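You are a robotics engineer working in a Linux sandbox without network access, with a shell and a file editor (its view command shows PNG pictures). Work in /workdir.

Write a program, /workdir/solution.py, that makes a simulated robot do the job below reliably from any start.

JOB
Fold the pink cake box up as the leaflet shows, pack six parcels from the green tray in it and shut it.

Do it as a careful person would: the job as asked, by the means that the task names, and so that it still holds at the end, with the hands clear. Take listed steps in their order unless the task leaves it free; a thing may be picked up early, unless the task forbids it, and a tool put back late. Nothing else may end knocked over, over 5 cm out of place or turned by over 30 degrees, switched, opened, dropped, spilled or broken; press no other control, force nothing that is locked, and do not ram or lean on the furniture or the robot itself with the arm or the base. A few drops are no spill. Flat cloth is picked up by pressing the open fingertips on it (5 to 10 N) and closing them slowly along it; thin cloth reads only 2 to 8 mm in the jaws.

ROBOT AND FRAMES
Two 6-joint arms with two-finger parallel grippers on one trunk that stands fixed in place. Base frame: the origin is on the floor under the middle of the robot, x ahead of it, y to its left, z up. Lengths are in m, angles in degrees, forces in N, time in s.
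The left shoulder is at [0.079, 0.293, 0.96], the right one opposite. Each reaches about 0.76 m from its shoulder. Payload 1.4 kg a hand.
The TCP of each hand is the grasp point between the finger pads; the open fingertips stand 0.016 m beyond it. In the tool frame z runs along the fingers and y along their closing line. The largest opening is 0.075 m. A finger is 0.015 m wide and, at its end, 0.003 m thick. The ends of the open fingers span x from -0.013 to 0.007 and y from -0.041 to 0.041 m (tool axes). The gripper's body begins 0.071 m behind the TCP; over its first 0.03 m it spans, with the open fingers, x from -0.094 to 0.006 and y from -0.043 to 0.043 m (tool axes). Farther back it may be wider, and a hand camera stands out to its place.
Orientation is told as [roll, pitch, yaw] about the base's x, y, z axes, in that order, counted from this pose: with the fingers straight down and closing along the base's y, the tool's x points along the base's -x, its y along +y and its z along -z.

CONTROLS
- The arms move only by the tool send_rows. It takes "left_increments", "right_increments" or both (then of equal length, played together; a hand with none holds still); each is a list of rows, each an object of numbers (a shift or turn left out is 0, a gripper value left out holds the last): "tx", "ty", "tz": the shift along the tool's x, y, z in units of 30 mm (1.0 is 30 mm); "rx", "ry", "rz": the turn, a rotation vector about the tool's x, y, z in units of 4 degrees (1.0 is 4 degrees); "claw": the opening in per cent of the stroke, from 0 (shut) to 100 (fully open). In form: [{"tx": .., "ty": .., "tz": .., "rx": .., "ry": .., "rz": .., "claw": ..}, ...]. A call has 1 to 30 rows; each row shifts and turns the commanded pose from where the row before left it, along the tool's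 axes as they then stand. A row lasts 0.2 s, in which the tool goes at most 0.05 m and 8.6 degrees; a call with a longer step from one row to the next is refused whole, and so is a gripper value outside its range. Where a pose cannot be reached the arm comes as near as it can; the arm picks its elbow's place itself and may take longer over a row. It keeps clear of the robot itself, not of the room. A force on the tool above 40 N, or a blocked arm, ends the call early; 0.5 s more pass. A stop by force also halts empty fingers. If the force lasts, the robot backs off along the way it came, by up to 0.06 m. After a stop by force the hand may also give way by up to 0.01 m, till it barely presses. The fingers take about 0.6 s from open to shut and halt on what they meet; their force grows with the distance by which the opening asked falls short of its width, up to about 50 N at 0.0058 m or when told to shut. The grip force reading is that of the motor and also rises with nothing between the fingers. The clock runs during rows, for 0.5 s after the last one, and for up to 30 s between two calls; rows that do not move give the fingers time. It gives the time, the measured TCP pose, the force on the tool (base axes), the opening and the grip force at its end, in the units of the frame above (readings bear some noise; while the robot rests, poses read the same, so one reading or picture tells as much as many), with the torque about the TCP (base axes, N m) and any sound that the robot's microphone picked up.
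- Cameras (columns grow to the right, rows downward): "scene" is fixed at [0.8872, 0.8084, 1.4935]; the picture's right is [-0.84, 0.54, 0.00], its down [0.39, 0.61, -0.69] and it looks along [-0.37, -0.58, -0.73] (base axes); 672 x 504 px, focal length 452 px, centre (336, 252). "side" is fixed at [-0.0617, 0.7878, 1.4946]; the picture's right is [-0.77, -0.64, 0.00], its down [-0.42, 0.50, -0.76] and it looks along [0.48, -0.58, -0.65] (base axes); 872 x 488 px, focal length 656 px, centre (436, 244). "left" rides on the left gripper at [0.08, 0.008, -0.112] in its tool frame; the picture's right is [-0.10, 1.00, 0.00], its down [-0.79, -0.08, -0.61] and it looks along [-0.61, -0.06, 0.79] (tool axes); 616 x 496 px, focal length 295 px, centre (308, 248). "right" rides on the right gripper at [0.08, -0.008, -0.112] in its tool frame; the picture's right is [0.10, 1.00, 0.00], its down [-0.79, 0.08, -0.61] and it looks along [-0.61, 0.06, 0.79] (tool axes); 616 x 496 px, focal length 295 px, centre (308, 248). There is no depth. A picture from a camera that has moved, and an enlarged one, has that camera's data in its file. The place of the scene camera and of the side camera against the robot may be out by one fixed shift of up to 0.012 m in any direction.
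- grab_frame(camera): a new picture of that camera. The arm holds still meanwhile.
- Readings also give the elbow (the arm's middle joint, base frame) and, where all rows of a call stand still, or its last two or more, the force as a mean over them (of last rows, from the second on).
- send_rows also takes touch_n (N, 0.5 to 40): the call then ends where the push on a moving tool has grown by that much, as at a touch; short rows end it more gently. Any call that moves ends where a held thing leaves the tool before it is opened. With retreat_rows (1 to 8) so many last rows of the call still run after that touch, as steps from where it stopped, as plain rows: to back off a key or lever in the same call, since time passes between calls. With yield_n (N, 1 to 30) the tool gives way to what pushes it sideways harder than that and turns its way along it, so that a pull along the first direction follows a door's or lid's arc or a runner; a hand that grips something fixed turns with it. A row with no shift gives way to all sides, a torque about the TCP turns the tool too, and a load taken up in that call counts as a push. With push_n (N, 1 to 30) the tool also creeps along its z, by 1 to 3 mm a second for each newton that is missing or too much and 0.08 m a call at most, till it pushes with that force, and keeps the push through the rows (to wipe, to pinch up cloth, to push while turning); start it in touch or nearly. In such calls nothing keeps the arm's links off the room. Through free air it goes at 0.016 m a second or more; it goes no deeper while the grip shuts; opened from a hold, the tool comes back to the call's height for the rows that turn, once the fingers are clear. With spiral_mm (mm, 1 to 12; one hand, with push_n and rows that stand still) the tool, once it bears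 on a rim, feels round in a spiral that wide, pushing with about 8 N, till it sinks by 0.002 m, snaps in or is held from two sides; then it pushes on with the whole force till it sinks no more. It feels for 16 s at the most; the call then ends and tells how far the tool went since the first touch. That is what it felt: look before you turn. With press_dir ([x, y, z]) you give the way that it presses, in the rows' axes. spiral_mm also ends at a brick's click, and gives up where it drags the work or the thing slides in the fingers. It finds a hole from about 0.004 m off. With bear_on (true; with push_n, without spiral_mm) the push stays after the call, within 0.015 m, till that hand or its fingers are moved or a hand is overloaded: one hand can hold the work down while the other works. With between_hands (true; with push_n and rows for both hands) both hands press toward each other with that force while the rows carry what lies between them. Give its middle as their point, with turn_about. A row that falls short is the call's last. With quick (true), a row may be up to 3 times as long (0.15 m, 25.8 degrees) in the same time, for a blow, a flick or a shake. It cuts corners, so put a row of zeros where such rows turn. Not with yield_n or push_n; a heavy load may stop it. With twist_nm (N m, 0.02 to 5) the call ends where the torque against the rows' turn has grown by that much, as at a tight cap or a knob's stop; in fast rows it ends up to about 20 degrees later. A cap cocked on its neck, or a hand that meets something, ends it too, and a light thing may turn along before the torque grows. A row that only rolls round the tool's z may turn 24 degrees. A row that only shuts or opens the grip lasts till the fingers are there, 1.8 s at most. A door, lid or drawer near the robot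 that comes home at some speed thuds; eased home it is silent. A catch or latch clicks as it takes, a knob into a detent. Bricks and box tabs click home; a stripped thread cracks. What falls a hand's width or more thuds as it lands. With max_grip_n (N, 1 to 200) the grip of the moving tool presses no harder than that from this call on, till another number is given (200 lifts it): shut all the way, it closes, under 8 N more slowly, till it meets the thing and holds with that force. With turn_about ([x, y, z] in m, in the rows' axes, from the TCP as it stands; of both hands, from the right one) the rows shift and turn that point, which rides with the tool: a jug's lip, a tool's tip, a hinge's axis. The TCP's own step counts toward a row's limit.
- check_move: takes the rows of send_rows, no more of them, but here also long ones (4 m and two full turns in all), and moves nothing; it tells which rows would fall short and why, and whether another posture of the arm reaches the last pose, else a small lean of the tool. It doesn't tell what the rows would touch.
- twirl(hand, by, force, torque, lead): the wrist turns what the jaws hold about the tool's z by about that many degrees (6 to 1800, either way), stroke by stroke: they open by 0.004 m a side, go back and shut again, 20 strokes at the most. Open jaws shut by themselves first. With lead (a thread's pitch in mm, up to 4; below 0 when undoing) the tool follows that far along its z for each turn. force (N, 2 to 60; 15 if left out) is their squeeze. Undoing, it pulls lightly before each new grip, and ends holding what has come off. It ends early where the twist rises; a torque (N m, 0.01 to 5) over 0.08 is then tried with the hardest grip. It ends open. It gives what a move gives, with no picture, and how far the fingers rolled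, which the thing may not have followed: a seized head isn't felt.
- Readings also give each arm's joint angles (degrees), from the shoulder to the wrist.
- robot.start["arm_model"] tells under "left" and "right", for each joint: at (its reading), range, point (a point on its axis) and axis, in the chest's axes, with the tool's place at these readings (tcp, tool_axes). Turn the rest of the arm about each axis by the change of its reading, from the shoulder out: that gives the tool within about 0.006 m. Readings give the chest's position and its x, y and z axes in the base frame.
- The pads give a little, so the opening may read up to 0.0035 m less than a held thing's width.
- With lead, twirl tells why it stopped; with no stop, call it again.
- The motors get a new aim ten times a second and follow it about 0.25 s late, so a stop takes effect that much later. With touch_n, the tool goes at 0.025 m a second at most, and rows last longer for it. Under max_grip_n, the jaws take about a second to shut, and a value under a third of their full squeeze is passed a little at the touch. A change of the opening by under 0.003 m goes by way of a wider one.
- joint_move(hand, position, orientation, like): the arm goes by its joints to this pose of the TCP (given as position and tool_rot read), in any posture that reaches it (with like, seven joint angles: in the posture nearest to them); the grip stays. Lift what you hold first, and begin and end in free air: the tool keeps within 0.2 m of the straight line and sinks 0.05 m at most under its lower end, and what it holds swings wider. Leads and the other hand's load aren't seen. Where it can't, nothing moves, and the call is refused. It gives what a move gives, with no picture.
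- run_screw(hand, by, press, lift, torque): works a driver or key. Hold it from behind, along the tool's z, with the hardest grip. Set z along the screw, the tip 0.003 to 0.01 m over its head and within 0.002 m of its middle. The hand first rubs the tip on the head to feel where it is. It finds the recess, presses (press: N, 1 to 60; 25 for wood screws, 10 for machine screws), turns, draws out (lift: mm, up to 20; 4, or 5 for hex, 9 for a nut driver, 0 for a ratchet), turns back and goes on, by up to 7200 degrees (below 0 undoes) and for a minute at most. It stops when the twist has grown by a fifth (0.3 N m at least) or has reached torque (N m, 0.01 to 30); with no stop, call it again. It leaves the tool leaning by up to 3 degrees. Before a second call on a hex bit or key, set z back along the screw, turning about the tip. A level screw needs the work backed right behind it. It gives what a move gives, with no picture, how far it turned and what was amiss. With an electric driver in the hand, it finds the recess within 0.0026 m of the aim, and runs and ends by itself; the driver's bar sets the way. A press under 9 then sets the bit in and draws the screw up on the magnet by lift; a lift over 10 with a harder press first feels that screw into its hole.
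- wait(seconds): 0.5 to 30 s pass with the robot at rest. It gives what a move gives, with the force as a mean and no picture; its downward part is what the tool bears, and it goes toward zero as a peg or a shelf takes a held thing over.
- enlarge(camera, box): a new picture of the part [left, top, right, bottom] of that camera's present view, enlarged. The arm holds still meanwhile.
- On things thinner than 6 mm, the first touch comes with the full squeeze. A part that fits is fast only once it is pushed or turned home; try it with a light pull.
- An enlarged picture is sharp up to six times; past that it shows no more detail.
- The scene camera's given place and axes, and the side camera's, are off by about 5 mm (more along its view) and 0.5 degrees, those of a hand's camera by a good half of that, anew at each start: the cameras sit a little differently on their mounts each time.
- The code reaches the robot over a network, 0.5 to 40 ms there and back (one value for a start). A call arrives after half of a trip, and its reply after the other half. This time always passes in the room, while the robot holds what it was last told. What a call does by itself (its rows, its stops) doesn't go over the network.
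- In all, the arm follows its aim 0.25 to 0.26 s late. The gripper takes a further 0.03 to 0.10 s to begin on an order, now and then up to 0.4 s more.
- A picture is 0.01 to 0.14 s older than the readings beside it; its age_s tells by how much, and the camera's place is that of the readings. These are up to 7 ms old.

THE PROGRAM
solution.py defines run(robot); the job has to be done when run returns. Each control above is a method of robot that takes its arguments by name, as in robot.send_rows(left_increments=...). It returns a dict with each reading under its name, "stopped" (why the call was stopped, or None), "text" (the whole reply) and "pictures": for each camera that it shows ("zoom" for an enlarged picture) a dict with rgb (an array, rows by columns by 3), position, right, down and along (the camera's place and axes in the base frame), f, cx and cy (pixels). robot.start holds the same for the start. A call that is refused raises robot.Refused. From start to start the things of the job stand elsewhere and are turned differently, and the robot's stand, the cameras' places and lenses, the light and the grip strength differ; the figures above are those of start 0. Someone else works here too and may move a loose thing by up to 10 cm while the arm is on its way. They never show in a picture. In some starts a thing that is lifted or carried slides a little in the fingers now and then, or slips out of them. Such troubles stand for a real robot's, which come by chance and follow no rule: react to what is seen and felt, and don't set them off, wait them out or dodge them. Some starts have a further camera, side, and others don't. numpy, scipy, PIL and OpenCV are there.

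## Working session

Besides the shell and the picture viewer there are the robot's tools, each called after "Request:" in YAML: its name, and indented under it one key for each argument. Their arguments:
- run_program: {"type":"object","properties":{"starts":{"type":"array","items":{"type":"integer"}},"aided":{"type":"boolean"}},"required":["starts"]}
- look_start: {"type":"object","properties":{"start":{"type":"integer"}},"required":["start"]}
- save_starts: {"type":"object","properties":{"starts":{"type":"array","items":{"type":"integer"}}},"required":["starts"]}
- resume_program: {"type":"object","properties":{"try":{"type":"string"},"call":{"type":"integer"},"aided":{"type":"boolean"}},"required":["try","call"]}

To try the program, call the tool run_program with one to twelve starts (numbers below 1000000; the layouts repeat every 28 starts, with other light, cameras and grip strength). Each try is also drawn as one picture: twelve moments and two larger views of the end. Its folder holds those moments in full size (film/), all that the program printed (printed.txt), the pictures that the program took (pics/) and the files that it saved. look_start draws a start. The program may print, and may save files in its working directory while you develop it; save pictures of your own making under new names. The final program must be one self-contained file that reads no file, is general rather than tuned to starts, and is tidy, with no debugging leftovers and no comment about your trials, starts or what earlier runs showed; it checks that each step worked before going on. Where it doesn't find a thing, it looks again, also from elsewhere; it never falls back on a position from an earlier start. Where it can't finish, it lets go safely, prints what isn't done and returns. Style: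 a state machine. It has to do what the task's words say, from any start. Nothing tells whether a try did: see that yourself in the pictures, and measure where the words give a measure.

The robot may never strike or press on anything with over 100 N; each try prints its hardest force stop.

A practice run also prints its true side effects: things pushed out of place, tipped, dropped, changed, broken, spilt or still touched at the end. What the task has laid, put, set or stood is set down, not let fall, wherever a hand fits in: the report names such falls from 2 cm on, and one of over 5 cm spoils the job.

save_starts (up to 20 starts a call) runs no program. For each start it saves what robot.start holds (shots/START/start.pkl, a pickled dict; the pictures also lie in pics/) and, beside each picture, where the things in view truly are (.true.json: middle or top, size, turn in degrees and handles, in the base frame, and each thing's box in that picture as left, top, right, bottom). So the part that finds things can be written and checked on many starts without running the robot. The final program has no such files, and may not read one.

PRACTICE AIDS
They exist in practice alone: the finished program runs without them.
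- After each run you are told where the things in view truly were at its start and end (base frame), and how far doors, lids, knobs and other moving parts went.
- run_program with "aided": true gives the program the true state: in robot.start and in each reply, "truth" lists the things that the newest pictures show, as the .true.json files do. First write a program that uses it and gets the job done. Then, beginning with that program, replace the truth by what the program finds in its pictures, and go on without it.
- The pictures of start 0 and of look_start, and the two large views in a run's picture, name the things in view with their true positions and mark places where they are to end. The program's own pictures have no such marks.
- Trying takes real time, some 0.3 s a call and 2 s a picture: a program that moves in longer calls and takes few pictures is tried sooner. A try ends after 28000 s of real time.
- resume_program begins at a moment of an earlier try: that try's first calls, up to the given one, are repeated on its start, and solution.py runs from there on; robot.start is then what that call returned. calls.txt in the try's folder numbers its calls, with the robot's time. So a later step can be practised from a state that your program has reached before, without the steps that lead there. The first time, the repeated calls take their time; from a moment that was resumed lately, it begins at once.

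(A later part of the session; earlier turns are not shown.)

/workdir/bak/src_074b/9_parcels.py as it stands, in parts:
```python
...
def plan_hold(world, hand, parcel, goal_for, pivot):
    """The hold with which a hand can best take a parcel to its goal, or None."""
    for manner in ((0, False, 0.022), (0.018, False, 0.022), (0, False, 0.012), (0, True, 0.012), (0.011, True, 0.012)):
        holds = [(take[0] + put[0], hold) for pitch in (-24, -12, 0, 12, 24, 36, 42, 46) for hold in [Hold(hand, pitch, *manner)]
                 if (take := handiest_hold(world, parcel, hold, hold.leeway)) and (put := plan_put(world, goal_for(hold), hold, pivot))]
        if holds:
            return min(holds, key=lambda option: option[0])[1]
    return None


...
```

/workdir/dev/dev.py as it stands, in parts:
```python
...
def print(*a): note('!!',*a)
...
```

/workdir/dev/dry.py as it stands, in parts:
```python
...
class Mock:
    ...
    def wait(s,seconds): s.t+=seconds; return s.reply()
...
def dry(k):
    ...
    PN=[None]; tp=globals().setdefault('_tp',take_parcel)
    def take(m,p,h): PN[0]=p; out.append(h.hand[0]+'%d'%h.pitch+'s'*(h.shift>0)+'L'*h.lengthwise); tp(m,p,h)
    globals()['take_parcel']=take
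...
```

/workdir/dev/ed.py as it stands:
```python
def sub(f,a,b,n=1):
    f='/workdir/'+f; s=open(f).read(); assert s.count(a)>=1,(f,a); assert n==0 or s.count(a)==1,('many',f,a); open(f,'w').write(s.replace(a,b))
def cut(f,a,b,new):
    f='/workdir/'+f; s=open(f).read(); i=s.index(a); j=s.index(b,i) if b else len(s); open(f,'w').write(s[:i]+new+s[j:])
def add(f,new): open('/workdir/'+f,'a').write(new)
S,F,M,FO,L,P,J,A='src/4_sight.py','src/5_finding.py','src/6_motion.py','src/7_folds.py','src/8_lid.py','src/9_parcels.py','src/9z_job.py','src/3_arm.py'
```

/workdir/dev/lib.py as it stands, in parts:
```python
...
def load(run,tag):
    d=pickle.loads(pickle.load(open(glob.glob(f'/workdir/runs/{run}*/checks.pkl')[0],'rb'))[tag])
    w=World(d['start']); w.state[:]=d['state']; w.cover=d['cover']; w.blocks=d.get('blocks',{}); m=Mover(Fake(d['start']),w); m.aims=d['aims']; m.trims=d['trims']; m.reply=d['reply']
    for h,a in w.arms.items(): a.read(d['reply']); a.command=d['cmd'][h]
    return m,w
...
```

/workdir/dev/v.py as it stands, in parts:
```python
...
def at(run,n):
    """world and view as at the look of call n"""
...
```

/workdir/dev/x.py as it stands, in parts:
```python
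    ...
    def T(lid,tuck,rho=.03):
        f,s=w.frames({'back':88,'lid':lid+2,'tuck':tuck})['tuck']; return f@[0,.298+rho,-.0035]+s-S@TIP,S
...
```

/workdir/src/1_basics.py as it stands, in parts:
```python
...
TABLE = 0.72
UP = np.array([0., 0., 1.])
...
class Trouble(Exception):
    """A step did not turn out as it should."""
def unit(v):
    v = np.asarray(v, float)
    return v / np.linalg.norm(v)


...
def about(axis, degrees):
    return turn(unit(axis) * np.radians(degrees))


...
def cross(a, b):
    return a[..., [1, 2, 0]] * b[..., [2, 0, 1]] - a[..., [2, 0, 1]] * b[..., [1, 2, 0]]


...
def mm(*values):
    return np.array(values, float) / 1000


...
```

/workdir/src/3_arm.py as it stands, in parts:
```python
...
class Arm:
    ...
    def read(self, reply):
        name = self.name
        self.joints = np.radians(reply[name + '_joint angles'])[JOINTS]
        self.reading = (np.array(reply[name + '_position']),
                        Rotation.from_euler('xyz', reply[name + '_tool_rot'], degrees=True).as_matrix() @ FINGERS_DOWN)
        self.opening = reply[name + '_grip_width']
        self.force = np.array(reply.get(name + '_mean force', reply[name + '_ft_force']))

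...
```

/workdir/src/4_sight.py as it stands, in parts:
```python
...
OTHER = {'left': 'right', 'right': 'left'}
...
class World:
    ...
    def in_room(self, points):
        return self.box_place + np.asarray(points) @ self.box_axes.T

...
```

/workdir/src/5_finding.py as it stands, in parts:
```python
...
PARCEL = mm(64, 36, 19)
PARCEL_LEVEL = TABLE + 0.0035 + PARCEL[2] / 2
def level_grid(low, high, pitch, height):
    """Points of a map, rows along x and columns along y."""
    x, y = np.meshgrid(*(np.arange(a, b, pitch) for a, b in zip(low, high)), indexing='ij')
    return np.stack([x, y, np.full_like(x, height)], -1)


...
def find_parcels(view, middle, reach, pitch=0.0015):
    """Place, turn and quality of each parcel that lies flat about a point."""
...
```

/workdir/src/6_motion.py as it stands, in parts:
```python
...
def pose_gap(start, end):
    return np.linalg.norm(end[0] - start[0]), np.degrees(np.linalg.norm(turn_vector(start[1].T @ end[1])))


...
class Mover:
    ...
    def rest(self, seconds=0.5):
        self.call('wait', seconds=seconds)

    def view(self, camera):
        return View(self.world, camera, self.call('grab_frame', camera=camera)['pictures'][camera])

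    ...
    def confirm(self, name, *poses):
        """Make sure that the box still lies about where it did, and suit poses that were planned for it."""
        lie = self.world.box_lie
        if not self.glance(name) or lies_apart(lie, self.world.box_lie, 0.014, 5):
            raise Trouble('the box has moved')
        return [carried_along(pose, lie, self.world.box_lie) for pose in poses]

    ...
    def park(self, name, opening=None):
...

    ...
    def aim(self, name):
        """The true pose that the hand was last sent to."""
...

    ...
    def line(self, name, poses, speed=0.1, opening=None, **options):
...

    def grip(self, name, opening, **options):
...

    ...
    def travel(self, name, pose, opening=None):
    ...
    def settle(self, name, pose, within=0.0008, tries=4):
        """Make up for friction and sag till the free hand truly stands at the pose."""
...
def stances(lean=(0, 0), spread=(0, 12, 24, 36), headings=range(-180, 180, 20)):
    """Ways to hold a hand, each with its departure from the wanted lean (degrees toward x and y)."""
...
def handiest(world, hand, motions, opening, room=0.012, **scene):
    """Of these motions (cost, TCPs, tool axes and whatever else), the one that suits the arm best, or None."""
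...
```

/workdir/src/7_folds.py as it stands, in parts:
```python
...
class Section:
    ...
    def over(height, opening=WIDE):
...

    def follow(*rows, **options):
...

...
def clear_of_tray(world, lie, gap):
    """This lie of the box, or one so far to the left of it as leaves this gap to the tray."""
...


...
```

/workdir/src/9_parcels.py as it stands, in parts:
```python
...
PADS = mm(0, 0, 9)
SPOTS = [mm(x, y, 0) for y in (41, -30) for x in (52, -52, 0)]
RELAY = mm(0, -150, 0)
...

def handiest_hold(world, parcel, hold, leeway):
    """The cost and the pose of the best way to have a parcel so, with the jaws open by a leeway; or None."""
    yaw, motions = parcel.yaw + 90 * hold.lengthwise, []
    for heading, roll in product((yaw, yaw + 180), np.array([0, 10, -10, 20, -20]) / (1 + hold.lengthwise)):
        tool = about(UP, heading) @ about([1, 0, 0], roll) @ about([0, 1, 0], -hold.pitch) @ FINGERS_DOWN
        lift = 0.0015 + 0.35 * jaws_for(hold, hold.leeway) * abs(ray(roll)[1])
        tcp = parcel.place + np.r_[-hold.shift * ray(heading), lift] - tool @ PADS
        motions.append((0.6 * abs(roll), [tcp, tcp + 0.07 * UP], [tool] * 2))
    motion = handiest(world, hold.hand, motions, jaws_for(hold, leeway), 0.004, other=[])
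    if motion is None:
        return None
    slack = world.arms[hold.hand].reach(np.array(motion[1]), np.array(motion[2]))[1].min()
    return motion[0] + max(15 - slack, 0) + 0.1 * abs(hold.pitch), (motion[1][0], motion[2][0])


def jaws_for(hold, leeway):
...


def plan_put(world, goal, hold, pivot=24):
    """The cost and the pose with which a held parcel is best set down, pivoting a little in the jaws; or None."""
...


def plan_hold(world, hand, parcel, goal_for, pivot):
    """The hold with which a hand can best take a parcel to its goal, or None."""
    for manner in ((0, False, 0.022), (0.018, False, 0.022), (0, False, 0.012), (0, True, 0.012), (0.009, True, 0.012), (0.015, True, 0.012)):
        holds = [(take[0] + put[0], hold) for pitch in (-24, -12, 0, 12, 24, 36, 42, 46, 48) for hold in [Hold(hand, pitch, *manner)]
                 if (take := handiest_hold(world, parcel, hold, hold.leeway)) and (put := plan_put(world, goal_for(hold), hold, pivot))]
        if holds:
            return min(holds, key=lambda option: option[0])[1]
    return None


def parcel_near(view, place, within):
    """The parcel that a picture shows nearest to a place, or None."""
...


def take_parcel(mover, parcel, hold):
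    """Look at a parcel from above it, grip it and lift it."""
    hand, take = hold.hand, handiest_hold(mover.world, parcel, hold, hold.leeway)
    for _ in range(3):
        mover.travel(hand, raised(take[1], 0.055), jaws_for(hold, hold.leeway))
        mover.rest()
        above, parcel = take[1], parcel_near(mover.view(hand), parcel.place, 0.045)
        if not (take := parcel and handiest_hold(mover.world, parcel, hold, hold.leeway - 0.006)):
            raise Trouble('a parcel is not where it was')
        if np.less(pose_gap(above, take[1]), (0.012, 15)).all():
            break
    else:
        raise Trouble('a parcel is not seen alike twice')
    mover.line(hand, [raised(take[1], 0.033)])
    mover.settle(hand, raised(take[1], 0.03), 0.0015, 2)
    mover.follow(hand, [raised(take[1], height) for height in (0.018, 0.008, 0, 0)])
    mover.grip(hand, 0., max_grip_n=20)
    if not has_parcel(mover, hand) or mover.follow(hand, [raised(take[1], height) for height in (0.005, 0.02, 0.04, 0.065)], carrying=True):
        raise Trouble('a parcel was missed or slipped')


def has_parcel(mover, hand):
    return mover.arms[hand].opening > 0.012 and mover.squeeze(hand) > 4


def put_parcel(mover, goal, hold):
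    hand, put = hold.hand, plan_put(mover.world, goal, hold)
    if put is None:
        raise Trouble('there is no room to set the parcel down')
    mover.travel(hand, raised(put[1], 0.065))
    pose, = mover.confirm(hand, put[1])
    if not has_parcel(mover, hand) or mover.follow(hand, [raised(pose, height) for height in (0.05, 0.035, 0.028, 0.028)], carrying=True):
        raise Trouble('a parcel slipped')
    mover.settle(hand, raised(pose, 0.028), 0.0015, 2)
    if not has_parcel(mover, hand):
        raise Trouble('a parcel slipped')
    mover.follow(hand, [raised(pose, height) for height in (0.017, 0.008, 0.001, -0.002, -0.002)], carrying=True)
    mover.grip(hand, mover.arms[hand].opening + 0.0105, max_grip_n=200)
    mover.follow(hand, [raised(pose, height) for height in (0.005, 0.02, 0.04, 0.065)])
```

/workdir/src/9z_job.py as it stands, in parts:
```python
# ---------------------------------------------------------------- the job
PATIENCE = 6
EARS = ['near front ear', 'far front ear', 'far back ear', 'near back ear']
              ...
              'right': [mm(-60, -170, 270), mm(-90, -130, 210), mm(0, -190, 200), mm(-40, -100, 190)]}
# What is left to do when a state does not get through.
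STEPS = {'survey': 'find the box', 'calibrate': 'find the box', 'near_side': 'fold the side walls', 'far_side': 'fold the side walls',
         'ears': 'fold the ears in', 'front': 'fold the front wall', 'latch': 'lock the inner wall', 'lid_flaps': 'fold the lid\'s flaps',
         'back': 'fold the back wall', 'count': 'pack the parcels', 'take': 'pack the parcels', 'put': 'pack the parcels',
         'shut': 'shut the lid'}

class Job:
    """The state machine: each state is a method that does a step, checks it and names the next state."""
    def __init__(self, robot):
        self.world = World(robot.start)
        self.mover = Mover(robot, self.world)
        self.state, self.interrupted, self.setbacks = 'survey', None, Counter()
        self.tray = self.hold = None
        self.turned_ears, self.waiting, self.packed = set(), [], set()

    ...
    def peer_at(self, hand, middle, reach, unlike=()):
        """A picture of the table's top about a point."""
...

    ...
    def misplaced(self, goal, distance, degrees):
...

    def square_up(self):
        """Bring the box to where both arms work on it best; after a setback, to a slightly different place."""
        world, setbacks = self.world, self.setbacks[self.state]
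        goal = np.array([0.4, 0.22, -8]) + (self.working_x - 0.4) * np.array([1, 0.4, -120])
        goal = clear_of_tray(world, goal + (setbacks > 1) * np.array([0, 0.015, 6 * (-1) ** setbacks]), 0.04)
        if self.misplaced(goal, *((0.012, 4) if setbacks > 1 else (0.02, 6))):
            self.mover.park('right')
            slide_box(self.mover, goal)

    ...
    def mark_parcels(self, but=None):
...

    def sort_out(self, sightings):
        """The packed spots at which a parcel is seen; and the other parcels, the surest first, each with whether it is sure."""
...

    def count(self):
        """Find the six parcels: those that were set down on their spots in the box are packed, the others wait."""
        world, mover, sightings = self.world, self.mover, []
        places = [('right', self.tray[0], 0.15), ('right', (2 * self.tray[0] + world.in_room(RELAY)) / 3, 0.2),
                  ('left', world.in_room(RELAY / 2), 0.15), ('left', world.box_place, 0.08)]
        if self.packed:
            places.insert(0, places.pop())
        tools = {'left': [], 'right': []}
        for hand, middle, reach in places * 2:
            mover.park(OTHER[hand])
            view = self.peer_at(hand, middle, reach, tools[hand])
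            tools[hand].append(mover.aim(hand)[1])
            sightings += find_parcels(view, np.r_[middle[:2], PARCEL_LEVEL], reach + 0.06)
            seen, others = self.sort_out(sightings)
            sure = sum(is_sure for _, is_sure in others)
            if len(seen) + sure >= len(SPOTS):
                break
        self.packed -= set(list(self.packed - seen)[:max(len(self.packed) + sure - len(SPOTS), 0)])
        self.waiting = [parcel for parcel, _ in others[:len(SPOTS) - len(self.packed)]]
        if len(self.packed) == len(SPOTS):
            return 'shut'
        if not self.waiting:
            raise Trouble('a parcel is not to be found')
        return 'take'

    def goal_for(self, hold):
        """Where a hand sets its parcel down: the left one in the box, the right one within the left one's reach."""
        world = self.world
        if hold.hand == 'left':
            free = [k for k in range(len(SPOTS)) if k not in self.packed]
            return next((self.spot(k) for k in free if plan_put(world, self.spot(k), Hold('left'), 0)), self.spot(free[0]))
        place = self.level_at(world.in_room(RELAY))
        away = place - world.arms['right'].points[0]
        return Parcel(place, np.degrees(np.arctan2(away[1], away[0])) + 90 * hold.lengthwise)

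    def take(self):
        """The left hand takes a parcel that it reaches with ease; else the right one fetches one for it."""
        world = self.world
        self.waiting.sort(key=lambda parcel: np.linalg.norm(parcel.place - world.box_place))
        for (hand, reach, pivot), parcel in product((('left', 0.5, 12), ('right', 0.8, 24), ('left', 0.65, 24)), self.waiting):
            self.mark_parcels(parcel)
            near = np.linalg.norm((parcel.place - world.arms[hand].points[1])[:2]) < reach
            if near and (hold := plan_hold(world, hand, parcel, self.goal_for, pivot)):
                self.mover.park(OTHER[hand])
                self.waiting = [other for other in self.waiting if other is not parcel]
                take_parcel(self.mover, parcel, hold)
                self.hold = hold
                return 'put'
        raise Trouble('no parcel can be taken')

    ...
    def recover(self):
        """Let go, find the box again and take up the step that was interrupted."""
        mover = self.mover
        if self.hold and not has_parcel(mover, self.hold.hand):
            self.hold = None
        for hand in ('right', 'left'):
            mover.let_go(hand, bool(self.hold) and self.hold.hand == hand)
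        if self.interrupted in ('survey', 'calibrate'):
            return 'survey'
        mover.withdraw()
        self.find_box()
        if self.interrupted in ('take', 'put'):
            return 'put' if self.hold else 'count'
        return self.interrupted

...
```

View /tmp/a.png

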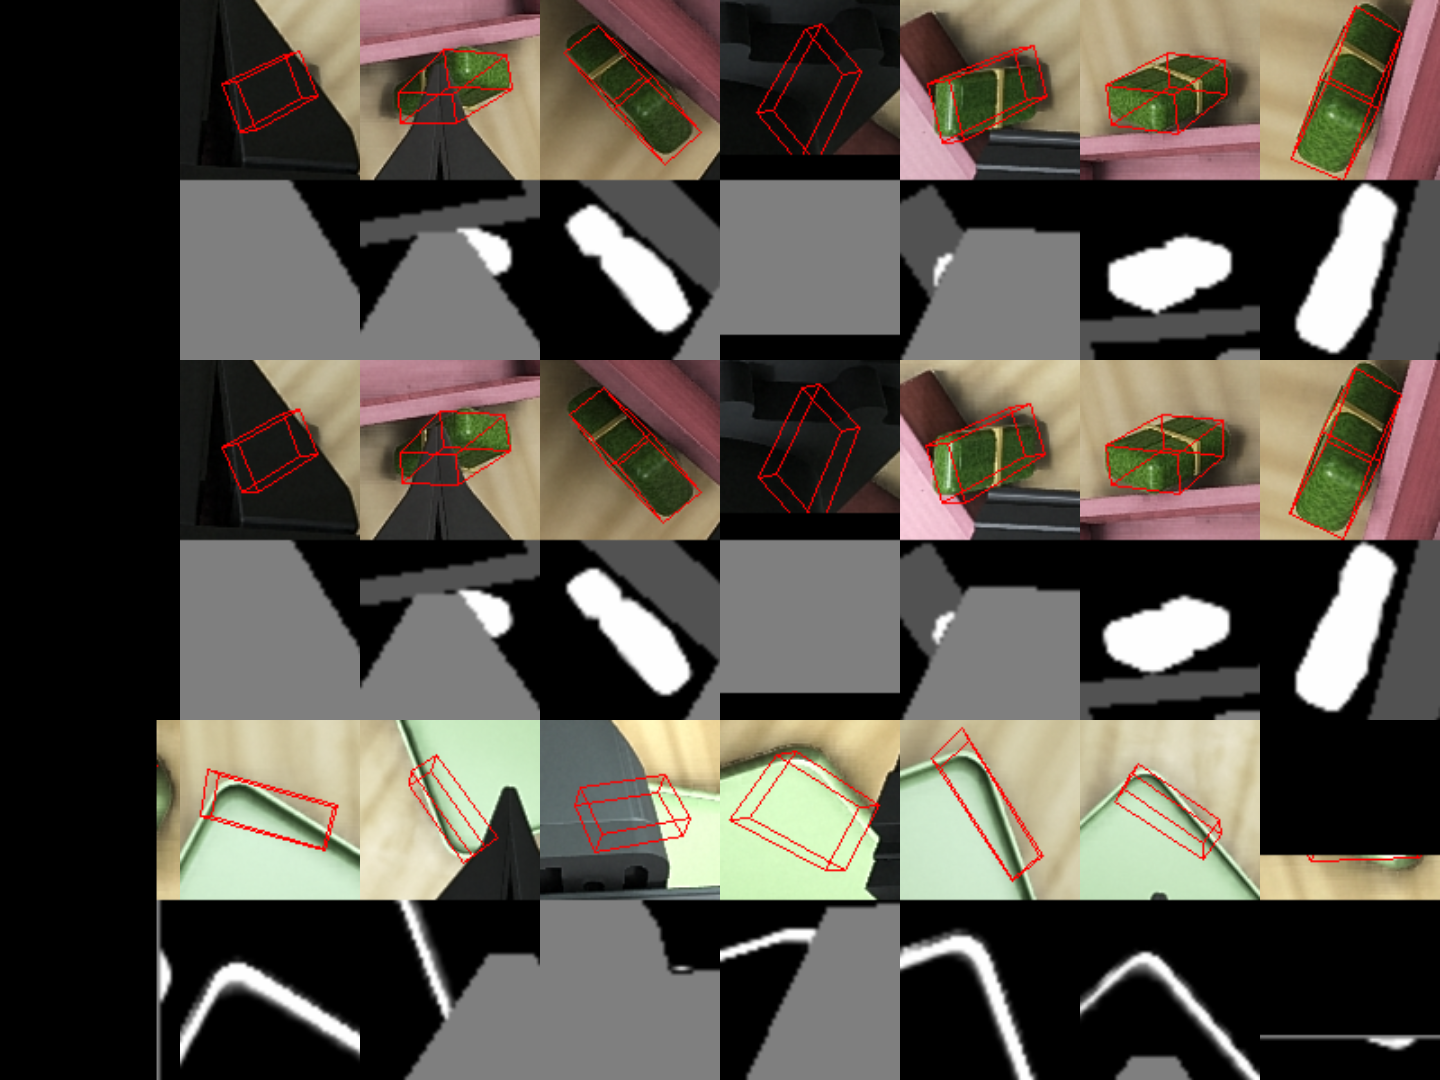

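```bash
cd /workdir; cat > /tmp/ed3.py <<'EOF'
exec(open('/workdir/dev/ed.py').read())
sub(P,'''def handiest_hold(world''','''def over(pose, height):
    """A pose above another; a hand that reaches far out at a slant is drawn back as it rises."""
    lean = pose[1][:, 2] * [1, 1, 0]
    return pose[0] + height * (UP - 0.5 * lean * (np.linalg.norm(lean) > 0.62)), pose[1]


def handiest_hold(world''')
sub(P,"[tcp, tcp + 0.07 * UP], [tool] * 2))","[tcp, over((tcp, tool), 0.07)[0]], [tool] * 2))")
sub(P,"36, 42, 46, 48)","36, 42, 46)")
cut(P,'def take_parcel(','def has_parcel','''def take_parcel(mover, parcel, hold):
    """Look at a parcel from above it, grip it and lift it. Returns the hold, which may be farther off the middle than planned."""
    world, hand, jaws = mover.world, hold.hand, jaws_for(hold, hold.leeway)
    pose, holds = handiest_hold(world, parcel, hold, hold.leeway)[1], [hold._replace(shift=hold.shift + more) for more in (0, 0.005, 0.01)]
    for _ in range(3):
        mover.travel(hand, over(pose, 0.055), jaws)
        mover.rest()
        above, parcel = pose, parcel_near(mover.view(hand), parcel.place, 0.045)
        takes = [(hold, take[1]) for hold in holds if parcel and (take := handiest_hold(world, parcel, hold, hold.leeway - 0.006))]
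        if not takes:
            raise Trouble('a parcel is not where it was')
        hold, pose = takes[0]
        if np.less(pose_gap(above, pose), (0.012, 15)).all():
            break
    else:
        raise Trouble('a parcel is not seen alike twice')
    mover.line(hand, [over(pose, 0.033)])
    mover.settle(hand, over(pose, 0.03), 0.0015, 2)
    mover.follow(hand, [over(pose, height) for height in (0.018, 0.008, 0, 0)])
    lift_parcel(mover, hand, pose)
    return hold


def lift_parcel(mover, hand, pose):
    mover.grip(hand, 0., max_grip_n=20)
    if not has_parcel(mover, hand) or mover.follow(hand, [over(pose, height) for height in (0.005, 0.02, 0.04, 0.065)], carrying=True):
        raise Trouble('a parcel was missed or slipped')


''')
cut(P,'def put_parcel(',None,'''def put_parcel(mover, goal, hold):
    put = plan_put(mover.world, goal, hold)
    if put is None:
        raise Trouble('there is no room to set the parcel down')
    mover.travel(hold.hand, over(put[1], 0.065))
    pose, = mover.confirm(hold.hand, put[1])
    lower_parcel(mover, hold.hand, pose, 0.0105)
    mover.follow(hold.hand, [over(pose, height) for height in (0.005, 0.02, 0.04, 0.065)])


def lower_parcel(mover, hand, pose, leeway):
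    if not has_parcel(mover, hand) or mover.follow(hand, [over(pose, height) for height in (0.05, 0.035, 0.028, 0.028)], carrying=True):
        raise Trouble('a parcel slipped')
    mover.settle(hand, over(pose, 0.028), 0.0015, 2)
    if not has_parcel(mover, hand):
        raise Trouble('a parcel slipped')
    mover.follow(hand, [over(pose, height) for height in (0.017, 0.008, 0.001, -0.002, -0.002)], carrying=True)
    mover.grip(hand, mover.arms[hand].opening + leeway, max_grip_n=200)


def drawn_back(pose, distance):
    return pose[0] - distance * pose[1][:, 2], pose[1]


def plan_righting(world, hand, place, axes, spot):
    """For a parcel that leans or stands: the jaws' opening, where they grip it, and where they let it go so that it lies flat; or None."""
    takes = []
    for k, side, pitch in product((1, 2), (1, -1), range(-45, 46, 15)):
        across = side * axes[:, k]
        if abs(across[2]) < 0.65:
            down = about(across, pitch) @ unit(across * across[2] - UP)
            tool, depth = np.column_stack([cross(across, down), across, down]), 1 / np.abs(down @ axes / (PARCEL / 2)).max()
            pose = place - down * max(depth - 0.012, 0) - tool @ PADS, tool
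            takes.append((0.15 * abs(pitch) + 20 * abs(across[2]) - 12 * abs(down @ axes[:, 2]) + 6 * k,
                          [pose[0], drawn_back(pose, 0.05)[0], over(pose, 0.065)[0]], [tool] * 3, PARCEL[k]))
    for leeway in (0.028, 0.014):
        for width in PARCEL[1:]:
            fitting = [take for take in takes if take[3] == width]
            if fitting and (take := handiest(world, hand, fitting, width + leeway, 0.004, other=[])):
                tcp, tool, puts = take[1][0], take[2][0], []
                for lean, put in stances(spread=(0, 20, 35, 50)):
                    change = put @ tool.T
                    upward = np.abs((change @ axes)[2])
                    pose = np.r_[spot[:2], TABLE + 0.004 + upward @ PARCEL / 2] + change @ (tcp - place), put
                    if upward[2] > 0.55:
                        puts.append((0.1 * lean - 40 * upward[2], [pose[0], drawn_back(pose, 0.05)[0], over(pose, 0.08)[0]], [put] * 3))
                if puts and (put := handiest(world, hand, puts, width + 0.02, other=[])):
                    return width + leeway, (tcp, tool), (put[1][0], put[2][0])
    return None


def right_parcel(mover, hand, jaws, take, put):
    mover.travel(hand, drawn_back(take, 0.05), jaws)
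    mover.settle(hand, drawn_back(take, 0.036), 0.0015, 2)
    mover.follow(hand, [drawn_back(take, distance) for distance in (0.024, 0.012, 0, 0)])
    lift_parcel(mover, hand, take)
    mover.travel(hand, over(put, 0.08))
    lower_parcel(mover, hand, put, 0.02)
    mover.follow(hand, [drawn_back(put, distance) for distance in (0.005, 0.015, 0.03, 0.05)])
''')
# ---- job
sub(J,"PATIENCE = 6","PATIENCE = 8")
sub(J,"""'back': 'fold the back wall', 'count': 'pack the parcels', 'take': 'pack the parcels', 'put': 'pack the parcels',
         'shut': 'shut the lid'}""","""'back': 'fold the back wall', **dict.fromkeys(PACKING, 'pack the parcels'), 'shut': 'shut the lid'}""")
sub(J,"# What is left to do when","PACKING = 'count', 'lay_flat', 'take', 'put'\n# What is left to do when")
sub(J,"self.tray = self.hold = None","self.tray = self.hold = self.stray = None")
sub(J,'''        """Bring the box to where both arms work on it best; after a setback, to a slightly different place."""''',
'''        """Bring the box to where both arms work on it best; after a setback more exactly, and then to a slightly different place."""''')
sub(J,'''        goal = clear_of_tray(world, goal + (setbacks > 1) * np.array([0, 0.015, 6 * (-1) ** setbacks]), 0.04)
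        if self.misplaced(goal, *((0.012, 4) if setbacks > 1 else (0.02, 6))):''',
'''        goal += (clear_of_tray(world, goal, 0.04) - goal)[1] * np.array([0, 1, -90])
        goal = clear_of_tray(world, goal + (setbacks > 1) * np.array([0, 0.015, -6 * (-1) ** setbacks]), 0.04)
        if self.misplaced(goal, *((0.012, 3) if setbacks else (0.02, 5))):''')
cut(J,"    def count(self):","    def goal_for",'''    def count(self):
        """Find the six parcels: those that were set down on their spots in the box are packed, the others wait."""
        world, mover, views, sightings = self.world, self.mover, [], []
        places = [('right', self.tray[0], 0.15), ('right', (2 * self.tray[0] + world.in_room(RELAY)) / 3, 0.2),
                  ('left', world.in_room(RELAY / 2), 0.15), ('left', world.box_place, 0.08)]
        if self.packed:
            places.insert(0, places.pop())
        tools = {'left': [], 'right': []}
        for hand, middle, reach in places * 2:
            mover.park(OTHER[hand])
            views.append(self.peer_at(hand, middle, reach, tools[hand]))
            tools[hand].append(mover.aim(hand)[1])
            sightings += find_parcels(views[-1], np.r_[middle[:2], PARCEL_LEVEL], reach + 0.06)
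            seen, others = self.sort_out(sightings)
            sure = sum(is_sure for _, is_sure in others)
            if len(seen) + sure * (self.interrupted not in PACKING) >= len(SPOTS):
                break
        else:
            self.check_lying(views, [*map(self.spot, seen), *(parcel for parcel, _ in others)])
        self.packed -= set(list(self.packed - seen)[:max(len(self.packed) + sure - len(SPOTS), 0)])
        self.waiting = [parcel for parcel, _ in others[:len(SPOTS) - len(self.packed)]]
        if len(self.packed) == len(SPOTS):
            return 'shut'
        if not self.waiting:
            raise Trouble('a parcel is not to be found')
        return 'take'

    def check_lying(self, views, parcels):
        """A parcel that has slipped may lean or stand on end; it is then missed, or the least sure of those found."""
        world, known = self.world, parcels[:len(SPOTS) - 1]
        ends = np.array([self.tray[0], world.box_place])[:, :2]
        low, high = np.maximum(ends.min(0) - 0.16, [world.table_edge + 0.01, -1]), ends.max(0) + 0.16
        places = np.vstack([level_grid(low, high, 0.006, TABLE + height) for height in (0.012, 0.03)])
        place, axes, quality = find_stray(views, list(map(parcel_block, known)), places)
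        if quality > 1 and (abs(axes[2, 2]) < 0.94 or place[2] > PARCEL_LEVEL + 0.008):
            self.stray, self.waiting = (place, axes), known
            raise Trouble('a parcel does not lie flat')

    def lay_flat(self):
        world, stray, self.stray = self.world, self.stray, None
        self.mark_parcels()
        spots = [world.in_room(RELAY + mm(x, -10, 0)) for x in (0, 60, -40)]
        spot = max(spots, key=lambda spot: min([0.08] + [np.linalg.norm(parcel.place - spot) for parcel in self.waiting]))
        for hand in ('left', 'right'):
            if plan := plan_righting(world, hand, *stray, spot):
                self.mover.park(OTHER[hand])
                right_parcel(self.mover, hand, *plan)
                return 'count'
        raise Trouble('a parcel cannot be laid flat')

''')
sub(J,'''                take_parcel(self.mover, parcel, hold)
                self.hold = hold
''','''                self.hold = take_parcel(self.mover, parcel, hold)
''')
sub(J,'''        if self.interrupted in ('take', 'put'):
            return 'put' if self.hold else 'count\'''','''        if self.interrupted in PACKING:
            return 'put' if self.hold else 'lay_flat' if self.stray else 'count\'''')
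sub('dev/dry.py',"; tp(m,p,h)","; return tp(m,p,h)")
EOF
python3 /tmp/ed3.py; grep -n "def over\|over(" src/7_folds.py src/8_lid.py | head -5
cat > /tmp/e4.py <<'EOF'
__name__='x'
exec(open('/workdir/dev/v.py').read())
import functools
opened=functools.lru_cache(2)(opened)
_fs=find_stray
def find_stray(*a):
    global F; F=_fs(*a); return F
for r in sys.argv[1:]:
    d,st,log,L=opened(r); C=pickle.load(open(d+'/checks.pkl','rb'))
    cs=[(n,pickle.loads(c)) for n,c in C.items()]; done=0
    for (n0,c0),(n1,c1) in zip(cs,cs[1:]):
        if c0['job']['state']!='count': continue
        S=[e for e in log if n0<e['n']<=n1 and e['call']=='grab_frame']
        if len(S)<4 or done>1: continue
        done+=1
        V=[at(r,e['n']) for e in S]; w=V[-1][0]; TT={tuple(t['centre']):t for e in S for t in e['reply'].get('truth',[]) if t['name']=='parcel'}
        j=Job.__new__(Job); vars(j).update(c0['job']); j.world=w; w.table_edge=.29; w.blocks=c0['blocks']
        sight=[]
        places=[j.tray[0],(2*j.tray[0]+w.in_room(RELAY))/3,w.in_room(RELAY/2),w.box_place]; re=[.15,.2,.15,.08]
        if j.packed: places.insert(0,places.pop()); re.insert(0,re.pop())
        for (ww,v,e),p,x in zip(V,places*2,re*2): sight+=find_parcels(v,np.r_[p[:2],PARCEL_LEVEL],x+.06)
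        seen,others=j.sort_out(sight); j.stray=None
        try: j.check_lying([v for _,v,_ in V],[*map(j.spot,seen),*(p for p,s in others)])
        except Trouble as t: pass
        p,A,q=F; T=min(TT.values(),key=lambda t:np.linalg.norm(t['centre']-p))
        print(r,n0,len(S),'seen',len(seen),'others',len(others),(p*1e3).round(),'tilt %.0f q %.2f'%(np.degrees(np.arccos(abs(A[2,2]))),q),T['centre'],T['tilt'],'STRAY' if j.stray else '')
        if j.stray:
            j.mark_parcels(); t0=time.time()
            for h in('left','right'):
                pl=plan_righting(w,h,*j.stray,w.in_room(RELAY))
                if pl: print('  ',h,pl[0],(pl[1][0]*1e3).round(),pl[1][1][:,2],pl[1][1][:,1],'put',(pl[2][0]*1e3).round(),pl[2][1][:,2],'flat',(pl[2][1]@pl[1][1].T@A)[2].round(2),'%.1fs'%(time.time()-t0))
EOF
time timeout 570 python3 /tmp/e4.py 075_start97 075_start101 $(cd runs; grep -l "slipped\|left the tool\|stopped on its way" 07[345]_start*/log.txt | cut -d/ -f1 | grep -v "t97\|t101")
```

```text
src/7_folds.py:106:    def over(height, opening=WIDE):
src/7_folds.py:113:    mover.travel(hand, over(edge + 0.012), WIDE)
src/7_folds.py:119:    mover.settle(hand, over(edge + 0.008), 0.0012, 2)
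src/7_folds.py:120:    descent = [over(height) for height in np.linspace(edge + 0.008, 0.003, int(edge / 0.012) + 2)[1:]]
src/7_folds.py:121:    follow(descent + [over(0)] * 3, None, [section.press(force, WIDE, share, 0) for force in [0] * (len(descent) + 1) + [5, 10]])
075_start97 497 5 seen 0 others 6 [ 634. -150.  739.] tilt 20 q 2.87 [0.615, -0.171, 0.733] 0 STRAY
   right 0.064 [ 629. -152.  746.] [ 0.47  0.17 -0.87] [-0.41  0.91 -0.04] put [388.  65. 755.] [ 0.    0.57 -0.82] flat [ 0.41 -0.1  -0.9 ] 0.1s
075_start97 546 5 seen 0 others 6 [ 509. -194.  741.] tilt 89 q 2.61 [0.527, -0.204, 0.733] 0 STRAY
   right 0.047 [ 505. -196.  757.] [ 0.23  0.11 -0.97] [-0.38  0.93  0.01] put [388.  59. 766.] [ 0.    0.77 -0.64] flat [-0.49  0.49 -0.72] 0.0s
075_start101 724 8 seen 5 others 1 [364. 107. 752.] tilt 63 q 3.51 [0.369, 0.105, 0.752] 59 STRAY
   left 0.064 [363. 104. 763.] [ 0.09  0.25 -0.96] [ 0.99 -0.09  0.07] put [370.  65. 758.] [ 0.34  0.   -0.94] flat [ 0.46 -0.   -0.89] 0.1s
   right 0.064 [363. 103. 760.] [ 0.1   0.49 -0.86] [-0.99  0.09 -0.07] put [374.  65. 758.] [ 0.  0. -1.] flat [ 0.54  0.   -0.84] 0.1s
075_start101 762 5 seen 5 others 1 [363. 105. 752.] tilt 62 q 2.47 [0.369, 0.105, 0.752] 59 STRAY
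   left 0.064 [362. 102. 762.] [ 0.08  0.25 -0.96] [ 0.99 -0.1   0.05] put [372.  66. 757.] [ 0.34  0.   -0.94] flat [-0.45 -0.   -0.89] 0.1s
   right 0.064 [362. 101. 760.] [ 0.1   0.49 -0.86] [-0.99  0.1  -0.05] put [375.  66. 758.] [ 0.  0. -1.] flat [-0.53 -0.   -0.85] 0.1s
073_start31 596 4 seen 3 others 3 [482. -76. 739.] tilt 63 q 1.14 [0.479, -0.106, 0.733] 0 STRAY
   left 0.033 [470. -63. 753.] [ 0.54 -0.56 -0.63] [0.84 0.3  0.45] put [365.  57. 770.] [ 0.54  0.54 -0.64] flat [0.6  0.31 0.74] 0.1s
   right 0.033 [473. -70. 753.] [ 0.54 -0.34 -0.77] [-0.84 -0.3  -0.45] put [378.  55. 763.] [ 0.    0.77 -0.64] flat [ 0.33  0.55 -0.77] 0.1s
073_start31 627 4 seen 3 others 3 [473. -71. 753.] tilt 62 q 1.23 [0.487, -0.105, 0.733] 0 STRAY
   left 0.047 [456. -68. 781.] [ 0.51 -0.08 -0.86] [0.82 0.33 0.46] put [359.  69. 786.] [ 0.57  0.   -0.82] flat [ 0.78 -0.27  0.56] 0.1s
   right 0.064 [468. -78. 782.] [ 0.16  0.26 -0.95] [-0.44  0.88  0.16] put [378.  46. 769.] [ 0.    0.77 -0.64] flat [ 0.46 -0.13  0.88] 0.1s
073_start32 669 4 seen 2 others 5 [ 382. -360.  759.] tilt 69 q 1.00 [0.392, -0.355, 0.733] 0 
073_start33 681 4 seen 3 others 3 [ 429. -169.  754.] tilt 82 q 1.85 [0.452, -0.177, 0.733] 0 STRAY
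   left 0.064 [ 423. -167.  761.] [ 0.67 -0.26 -0.7 ] [ 0.2   0.97 -0.17] put [386.  80. 760.] [ 0.  0. -1.] flat [ 0.6 -0.  -0.8] 0.1s
   right 0.064 [ 423. -166.  765.] [ 0.46 -0.24 -0.85] [ 0.2   0.97 -0.17] put [382.  80. 766.] [ 0.34  0.   -0.94] flat [ 0.58  0.22 -0.79] 0.1s
073_start33 788 5 seen 6 others 0 [402. 199. 753.] tilt 83 q 2.95 [0.416, 0.198, 0.732] 0 STRAY
   left 0.064 [403. 203. 782.] [-0.03 -0.15 -0.99] [ 0.22  0.96 -0.15] put [388.  98. 780.] [-0.   -0.57 -0.82] flat [0.74 0.1  0.66] 0.1s
   right 0.047 [396. 187. 775.] [ 0.2   0.47 -0.86] [-0.97  0.2  -0.12] put [388.  61. 771.] [ 0.    0.77 -0.64] flat [ 0.5   0.4  -0.77] 0.1s
073_start38 766 4 seen 6 others 0 [392. 184. 754.] tilt 88 q 2.43 [0.391, 0.186, 0.732] 0 STRAY
   left 0.064 [391. 177. 782.] [ 0.03  0.25 -0.97] [0.12 0.96 0.25] put [361.  75. 780.] [ 0.41 -0.41 -0.82] flat [0.79 0.05 0.61] 0.1s
   right 0.064 [383. 178. 782.] [ 0.29  0.21 -0.93] [0.12 0.96 0.25] put [373.  46. 782.] [ 0.    0.57 -0.82] flat [ 0.69 -0.29 -0.66] 0.1s
073_start43 1039 5 seen 6 others 0 [392. 208. 754.] tilt 81 q 3.44 [0.398, 0.199, 0.732] 0 STRAY
   left 0.064 [391. 201. 783.] [ 0.04  0.21 -0.98] [0.17 0.96 0.21] put [383.  99. 779.] [-0.   -0.57 -0.82] flat [0.72 0.1  0.69] 0.1s
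   right 0.064 [384. 203. 782.] [ 0.29  0.16 -0.94] [-0.17 -0.96 -0.21] put [383.  59. 771.] [ 0.    0.77 -0.64] flat [ 0.56  0.13 -0.82] 0.1s
073_start46 701 5 seen 0 others 6 [ 385. -298.  757.] tilt 68 q 2.02 [0.396, -0.315, 0.733] 0 STRAY
   left 0.047 [ 376. -280.  774.] [ 0.34 -0.68 -0.65] [0.92 0.09 0.38] put [367.  58. 781.] [ 0.41  0.41 -0.82] flat [-0.68  0.46  0.57] 0.0s
   right 0.064 [ 385. -296.  778.] [ 0.01 -0.12 -0.99] [-0.05  0.99 -0.12] put [378.  56. 769.] [ 0.    0.57 -0.82] flat [-0.54  0.1   0.84] 0.1s
073_start46 937 4 seen 6 others 1 [390. 187. 755.] tilt 84 q 1.93 [0.405, 0.188, 0.732] 0 STRAY
   left 0.064 [391. 195. 783.] [-0.05 -0.27 -0.96] [ 0.16  0.95 -0.27] put [366.  81. 779.] [ 0.41 -0.41 -0.82] flat [-0.75  0.05 -0.66] 0.1s
   right 0.047 [386. 177. 774.] [ 0.16  0.48 -0.86] [-0.98  0.13 -0.11] put [378.  53. 768.] [ 0.    0.77 -0.64] flat [-0.45  0.46  0.77] 0.1s
073_start49 1049 5 seen 0 others 7 [ 476. -110.  742.] tilt 69 q 1.58 [0.474, -0.108, 0.733] 0 STRAY
   left 0.047 [ 471. -105.  757.] [ 0.31 -0.3  -0.9 ] [ 0.92 -0.12  0.36] put [366.  66. 764.] [ 0.54  0.54 -0.64] flat [-0.4   0.54 -0.74] 0.0s
   right 0.047 [ 470. -109.  756.] [ 0.36 -0.05 -0.93] [-0.92  0.12 -0.36] put [375.  64. 762.] [ 0.    0.77 -0.64] flat [-0.31  0.62  0.72] 0.1s
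073_start53 622 5 seen 0 others 6 [399. -11. 755.] tilt 87 q 2.74 [0.381, 0.002, 0.733] 0 STRAY
   left 0.064 [388.  -8. 769.] [ 0.6  -0.14 -0.79] [0.68 0.6  0.41] put [377.  74. 770.] [ 0.24  0.24 -0.94] flat [-0.68  0.03  0.73] 0.1s
   right 0.064 [396. -23. 779.] [ 0.13  0.46 -0.88] [0.68 0.6  0.41] put [370.  67. 775.] [ 0.41  0.41 -0.82] flat [-0.6  -0.05 -0.8 ] 0.1s
074_start56 811 4 seen 6 others 0 [404. 188. 755.] tilt 82 q 2.00 [0.416, 0.191, 0.732] 0 STRAY
   left 0.064 [405. 197. 783.] [-0.04 -0.29 -0.96] [ 0.12  0.95 -0.3 ] put [370.  60. 769.] [ 0.54  0.54 -0.64] flat [-0.53 -0.07 -0.84] 0.1s
   right 0.047 [400. 178. 773.] [ 0.15  0.49 -0.86] [-0.99  0.08 -0.13] put [386.  59. 768.] [ 0.    0.77 -0.64] flat [-0.44  0.47  0.77] 0.1s
074_start58 537 5 seen 0 others 6 [ 349. -102.  755.] tilt 82 q 2.94 [0.361, -0.079, 0.733] 0 STRAY
   left 0.064 [ 344. -100.  776.] [ 0.25 -0.07 -0.97] [ 0.21  0.98 -0.02] put [370.  62. 768.] [ 0.41  0.41 -0.82] flat [-0.53 -0.05 -0.84] 0.0s
   right 0.064 [ 349. -101.  784.] [-0.   -0.02 -1.  ] [ 0.21  0.98 -0.02] put [379.  48. 775.] [ 0.    0.77 -0.64] flat [-0.74  0.13  0.66] 0.1s
074_start58 757 4 seen 6 others 0 [393. 196. 752.] tilt 83 q 2.00 [0.4, 0.189, 0.732] 0 STRAY
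   left 0.064 [392. 193. 782.] [ 0.02  0.09 -1.  ] [0.17 0.98 0.1 ] put [370.  84. 779.] [ 0.41 -0.41 -0.82] flat [-0.75 -0.05  0.66] 0.1s
   right 0.064 [384. 197. 761.] [ 0.71 -0.05 -0.7 ] [0.17 0.98 0.1 ] put [378.  73. 765.] [ 0.34  0.   -0.94] flat [-0.58 -0.22 -0.79] 0.1s
074_start62 525 5 seen 0 others 6 [ 336. -203.  737.] tilt 86 q 2.25 [0.345, -0.193, 0.733] 0 STRAY
   right 0.047 [ 336. -204.  752.] [ 0.03  0.07 -1.  ] [0.42 0.9  0.08] put [381.  65. 760.] [ 0.    0.77 -0.64] flat [-0.26 -0.64 -0.72] 0.0s
074_start62 570 5 seen 0 others 6 [ 357. -359.  754.] tilt 83 q 1.16 [0.381, -0.371, 0.733] 0 STRAY
   right 0.064 [ 357. -352.  783.] [-0.03 -0.22 -0.98] [ 0.12  0.97 -0.22] put [383.  57. 771.] [ 0.    0.77 -0.64] flat [-0.55 -0.13 -0.83] 0.0s
074_start64 521 5 seen 0 others 6 [ 487. -177.  739.] tilt 81 q 1.55 [0.494, -0.176, 0.733] 0 STRAY
   right 0.047 [ 488. -181.  754.] [-0.06  0.29 -0.95] [-0.93  0.32  0.16] put [385. 113. 761.] [ 0.77  0.   -0.64] flat [ 0.25 -0.71 -0.66] 0.1s
074_start65 658 4 seen 2 others 4 [ 479. -341.  754.] tilt 76 q 1.00 [0.48, -0.353, 0.733] 0 
074_start67 730 4 seen 6 others 0 [405. 197. 759.] tilt 84 q 1.98 [0.424, 0.185, 0.732] 0 STRAY
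   left 0.064 [405. 192. 788.] [ 0.03  0.14 -0.99] [0.2  0.97 0.15] put [380.  82. 779.] [ 0.41 -0.41 -0.82] flat [0.76 0.05 0.65] 0.1s
   right 0.064 [397. 197. 767.] [ 0.71 -0.04 -0.7 ] [0.2  0.97 0.15] put [394.  68. 762.] [-0.24  0.24 -0.94] flat [ 0.52  0.09 -0.85] 0.1s
074_start68 710 4 seen 6 others 0 [391. 208. 752.] tilt 81 q 2.13 [0.401, 0.205, 0.732] 0 STRAY
   left 0.064 [390. 207. 782.] [ 0.03  0.06 -1.  ] [0.48 0.88 0.07] put [361.  72. 779.] [ 0.41  0.41 -0.82] flat [-0.72 -0.05 -0.69] 0.1s
   right 0.047 [379. 196. 780.] [ 0.36  0.37 -0.86] [-0.86  0.48 -0.15] put [373.  59. 776.] [ 0.    0.77 -0.64] flat [-0.58  0.28  0.77] 0.1s
074_start77 543 5 seen 0 others 6 [ 466. -111.  741.] tilt 84 q 1.42 [0.474, -0.108, 0.733] 0 STRAY
   left 0.047 [472. -93. 759.] [-0.21 -0.68 -0.7 ] [ 0.98 -0.19 -0.11] put [362.  56. 780.] [ 0.41  0.41 -0.82] flat [-0.61  0.55 -0.57] 0.0s
   right 0.047 [ 467. -115.  755.] [-0.05  0.27 -0.96] [-0.98  0.19  0.11] put [373.  58. 760.] [ 0.    0.57 -0.82] flat [0.12 0.81 0.57] 0.1s
074_start77 598 6 seen 1 others 5 [474. -82. 754.] tilt 63 q 1.88 [0.481, -0.103, 0.733] 0 STRAY
   left 0.064 [473. -78. 764.] [ 0.08 -0.32 -0.95] [ 0.89 -0.4   0.21] put [370.  62. 758.] [ 0.24  0.24 -0.94] flat [-0.46  0.03  0.89] 0.1s
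   right 0.064 [471. -80. 771.] [ 0.19 -0.08 -0.98] [-0.89  0.4  -0.21] put [366.  58. 762.] [ 0.41  0.41 -0.82] flat [-0.46  0.05  0.89] 0.1s
075_start100 715 4 seen 6 others 0 [397. 194. 754.] tilt 88 q 2.41 [0.401, 0.184, 0.732] 0 STRAY
   left 0.064 [397. 187. 782.] [-0.01  0.24 -0.97] [-0.04  0.97  0.24] put [371.  83. 780.] [ 0.41 -0.41 -0.82] flat [-0.8   0.05 -0.6 ] 0.1s
   right 0.047 [397. 171. 776.] [ 0.01  0.71 -0.71] [-1.   -0.03 -0.04] put [383.  47. 775.] [ 0.    0.77 -0.64] flat [-0.55  0.33  0.77] 0.1s
075_start102 787 4 seen 6 others 0 [407. 192. 755.] tilt 80 q 1.99 [0.415, 0.195, 0.732] 0 STRAY
   left 0.064 [408. 200. 783.] [-0.04 -0.28 -0.96] [ 0.13  0.95 -0.28] put [378.  89. 778.] [ 0.41 -0.41 -0.82] flat [-0.7   0.05 -0.71] 0.1s
   right 0.047 [403. 182. 773.] [ 0.19  0.49 -0.85] [-0.98  0.08 -0.18] put [390.  60. 768.] [ 0.    0.77 -0.64] flat [-0.44  0.47  0.77] 0.1s
075_start103 550 6 seen 0 others 7 [ 516. -156.  752.] tilt 75 q 2.18 [0.508, -0.167, 0.733] 0 STRAY
   left 0.047 [ 513. -141.  767.] [ 0.15 -0.71 -0.68] [ 0.97 -0.04  0.26] put [366.  63. 765.] [ 0.54  0.54 -0.64] flat [-0.29 -0.61 -0.74] 0.0s
   right 0.064 [ 505. -156.  763.] [ 0.71  0.   -0.71] [0.03 1.   0.04] put [372.  74. 771.] [ 0.34  0.   -0.94] flat [-0.68  0.22  0.7 ] 0.1s
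075_start103 780 4 seen 6 others 0 [396. 198. 754.] tilt 84 q 1.97 [0.408, 0.194, 0.732] 0 STRAY
   left 0.064 [394. 191. 783.] [ 0.07  0.24 -0.97] [0.28 0.93 0.25] put [368.  86. 779.] [ 0.41 -0.41 -0.82] flat [-0.76 -0.05  0.65] 0.1s
   right 0.064 [387. 193. 782.] [ 0.32  0.16 -0.93] [-0.28 -0.93 -0.25] put [380.  52. 770.] [ 0.    0.77 -0.64] flat [-0.52 -0.13 -0.85] 0.1s
075_start104 772 4 seen 6 others 0 [404. 194. 753.] tilt 90 q 2.49 [0.416, 0.184, 0.732] 0 STRAY
   left 0.064 [396. 187. 782.] [ 0.27  0.2  -0.94] [0.05 0.97 0.22] put [382.  57. 778.] [ 0.41  0.41 -0.82] flat [ 0.65 -0.05  0.76] 0.1s
   right 0.064 [396. 191. 767.] [ 0.51  0.17 -0.84] [0.05 0.97 0.22] put [394.  60. 765.] [ 0.    0.57 -0.82] flat [0.47 0.29 0.84] 0.1s
075_start106 808 4 seen 6 others 0 [397. 200. 753.] tilt 87 q 2.50 [0.398, 0.197, 0.732] 0 STRAY
   left 0.064 [388. 200. 768.] [ 0.52  0.02 -0.86] [0.21 0.97 0.15] put [375.  72. 763.] [ 0.41  0.41 -0.82] flat [ 0.47  0.05 -0.88] 0.0s
   right 0.047 [392. 185. 780.] [ 0.15  0.48 -0.86] [-0.97  0.22 -0.05] put [382.  55. 775.] [ 0.    0.77 -0.64] flat [ 0.6   0.24 -0.77] 0.1s
075_start110 685 8 seen 2 others 4 [379.  63. 729.] tilt 3 q 3.95 [0.387, 0.066, 0.729] 180 
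075_start92 711 4 seen 6 others 0 [447. 218. 756.] tilt 84 q 1.99 [0.45, 0.215, 0.732] 0 STRAY
   left 0.064 [448. 221. 785.] [-0.04 -0.12 -0.99] [ 0.33  0.93 -0.13] put [407.  88. 770.] [ 0.54  0.54 -0.64] flat [-0.55 -0.07 -0.83] 0.0s
   right 0.047 [441. 205. 770.] [ 0.3   0.64 -0.7 ] [-0.94  0.32 -0.11] put [423.  89. 766.] [ 0.    0.77 -0.64] flat [-0.39  0.51  0.77] 0.1s
075_start98 856 4 seen 6 others 0 [400. 184. 756.] tilt 84 q 1.74 [0.424, 0.185, 0.732] 0 STRAY
   left 0.064 [402. 192. 784.] [-0.06 -0.27 -0.96] [ 0.21  0.94 -0.27] put [374.  79. 779.] [ 0.41 -0.41 -0.82] flat [-0.75  0.05 -0.66] 0.1s
   right 0.047 [396. 173. 775.] [ 0.18  0.47 -0.86] [-0.98  0.19 -0.1 ] put [386.  50. 768.] [ 0.    0.77 -0.64] flat [-0.45  0.46  0.77] 0.1s
real	2m0.678s
user	2m13.037s
sys	0m0.513s
```

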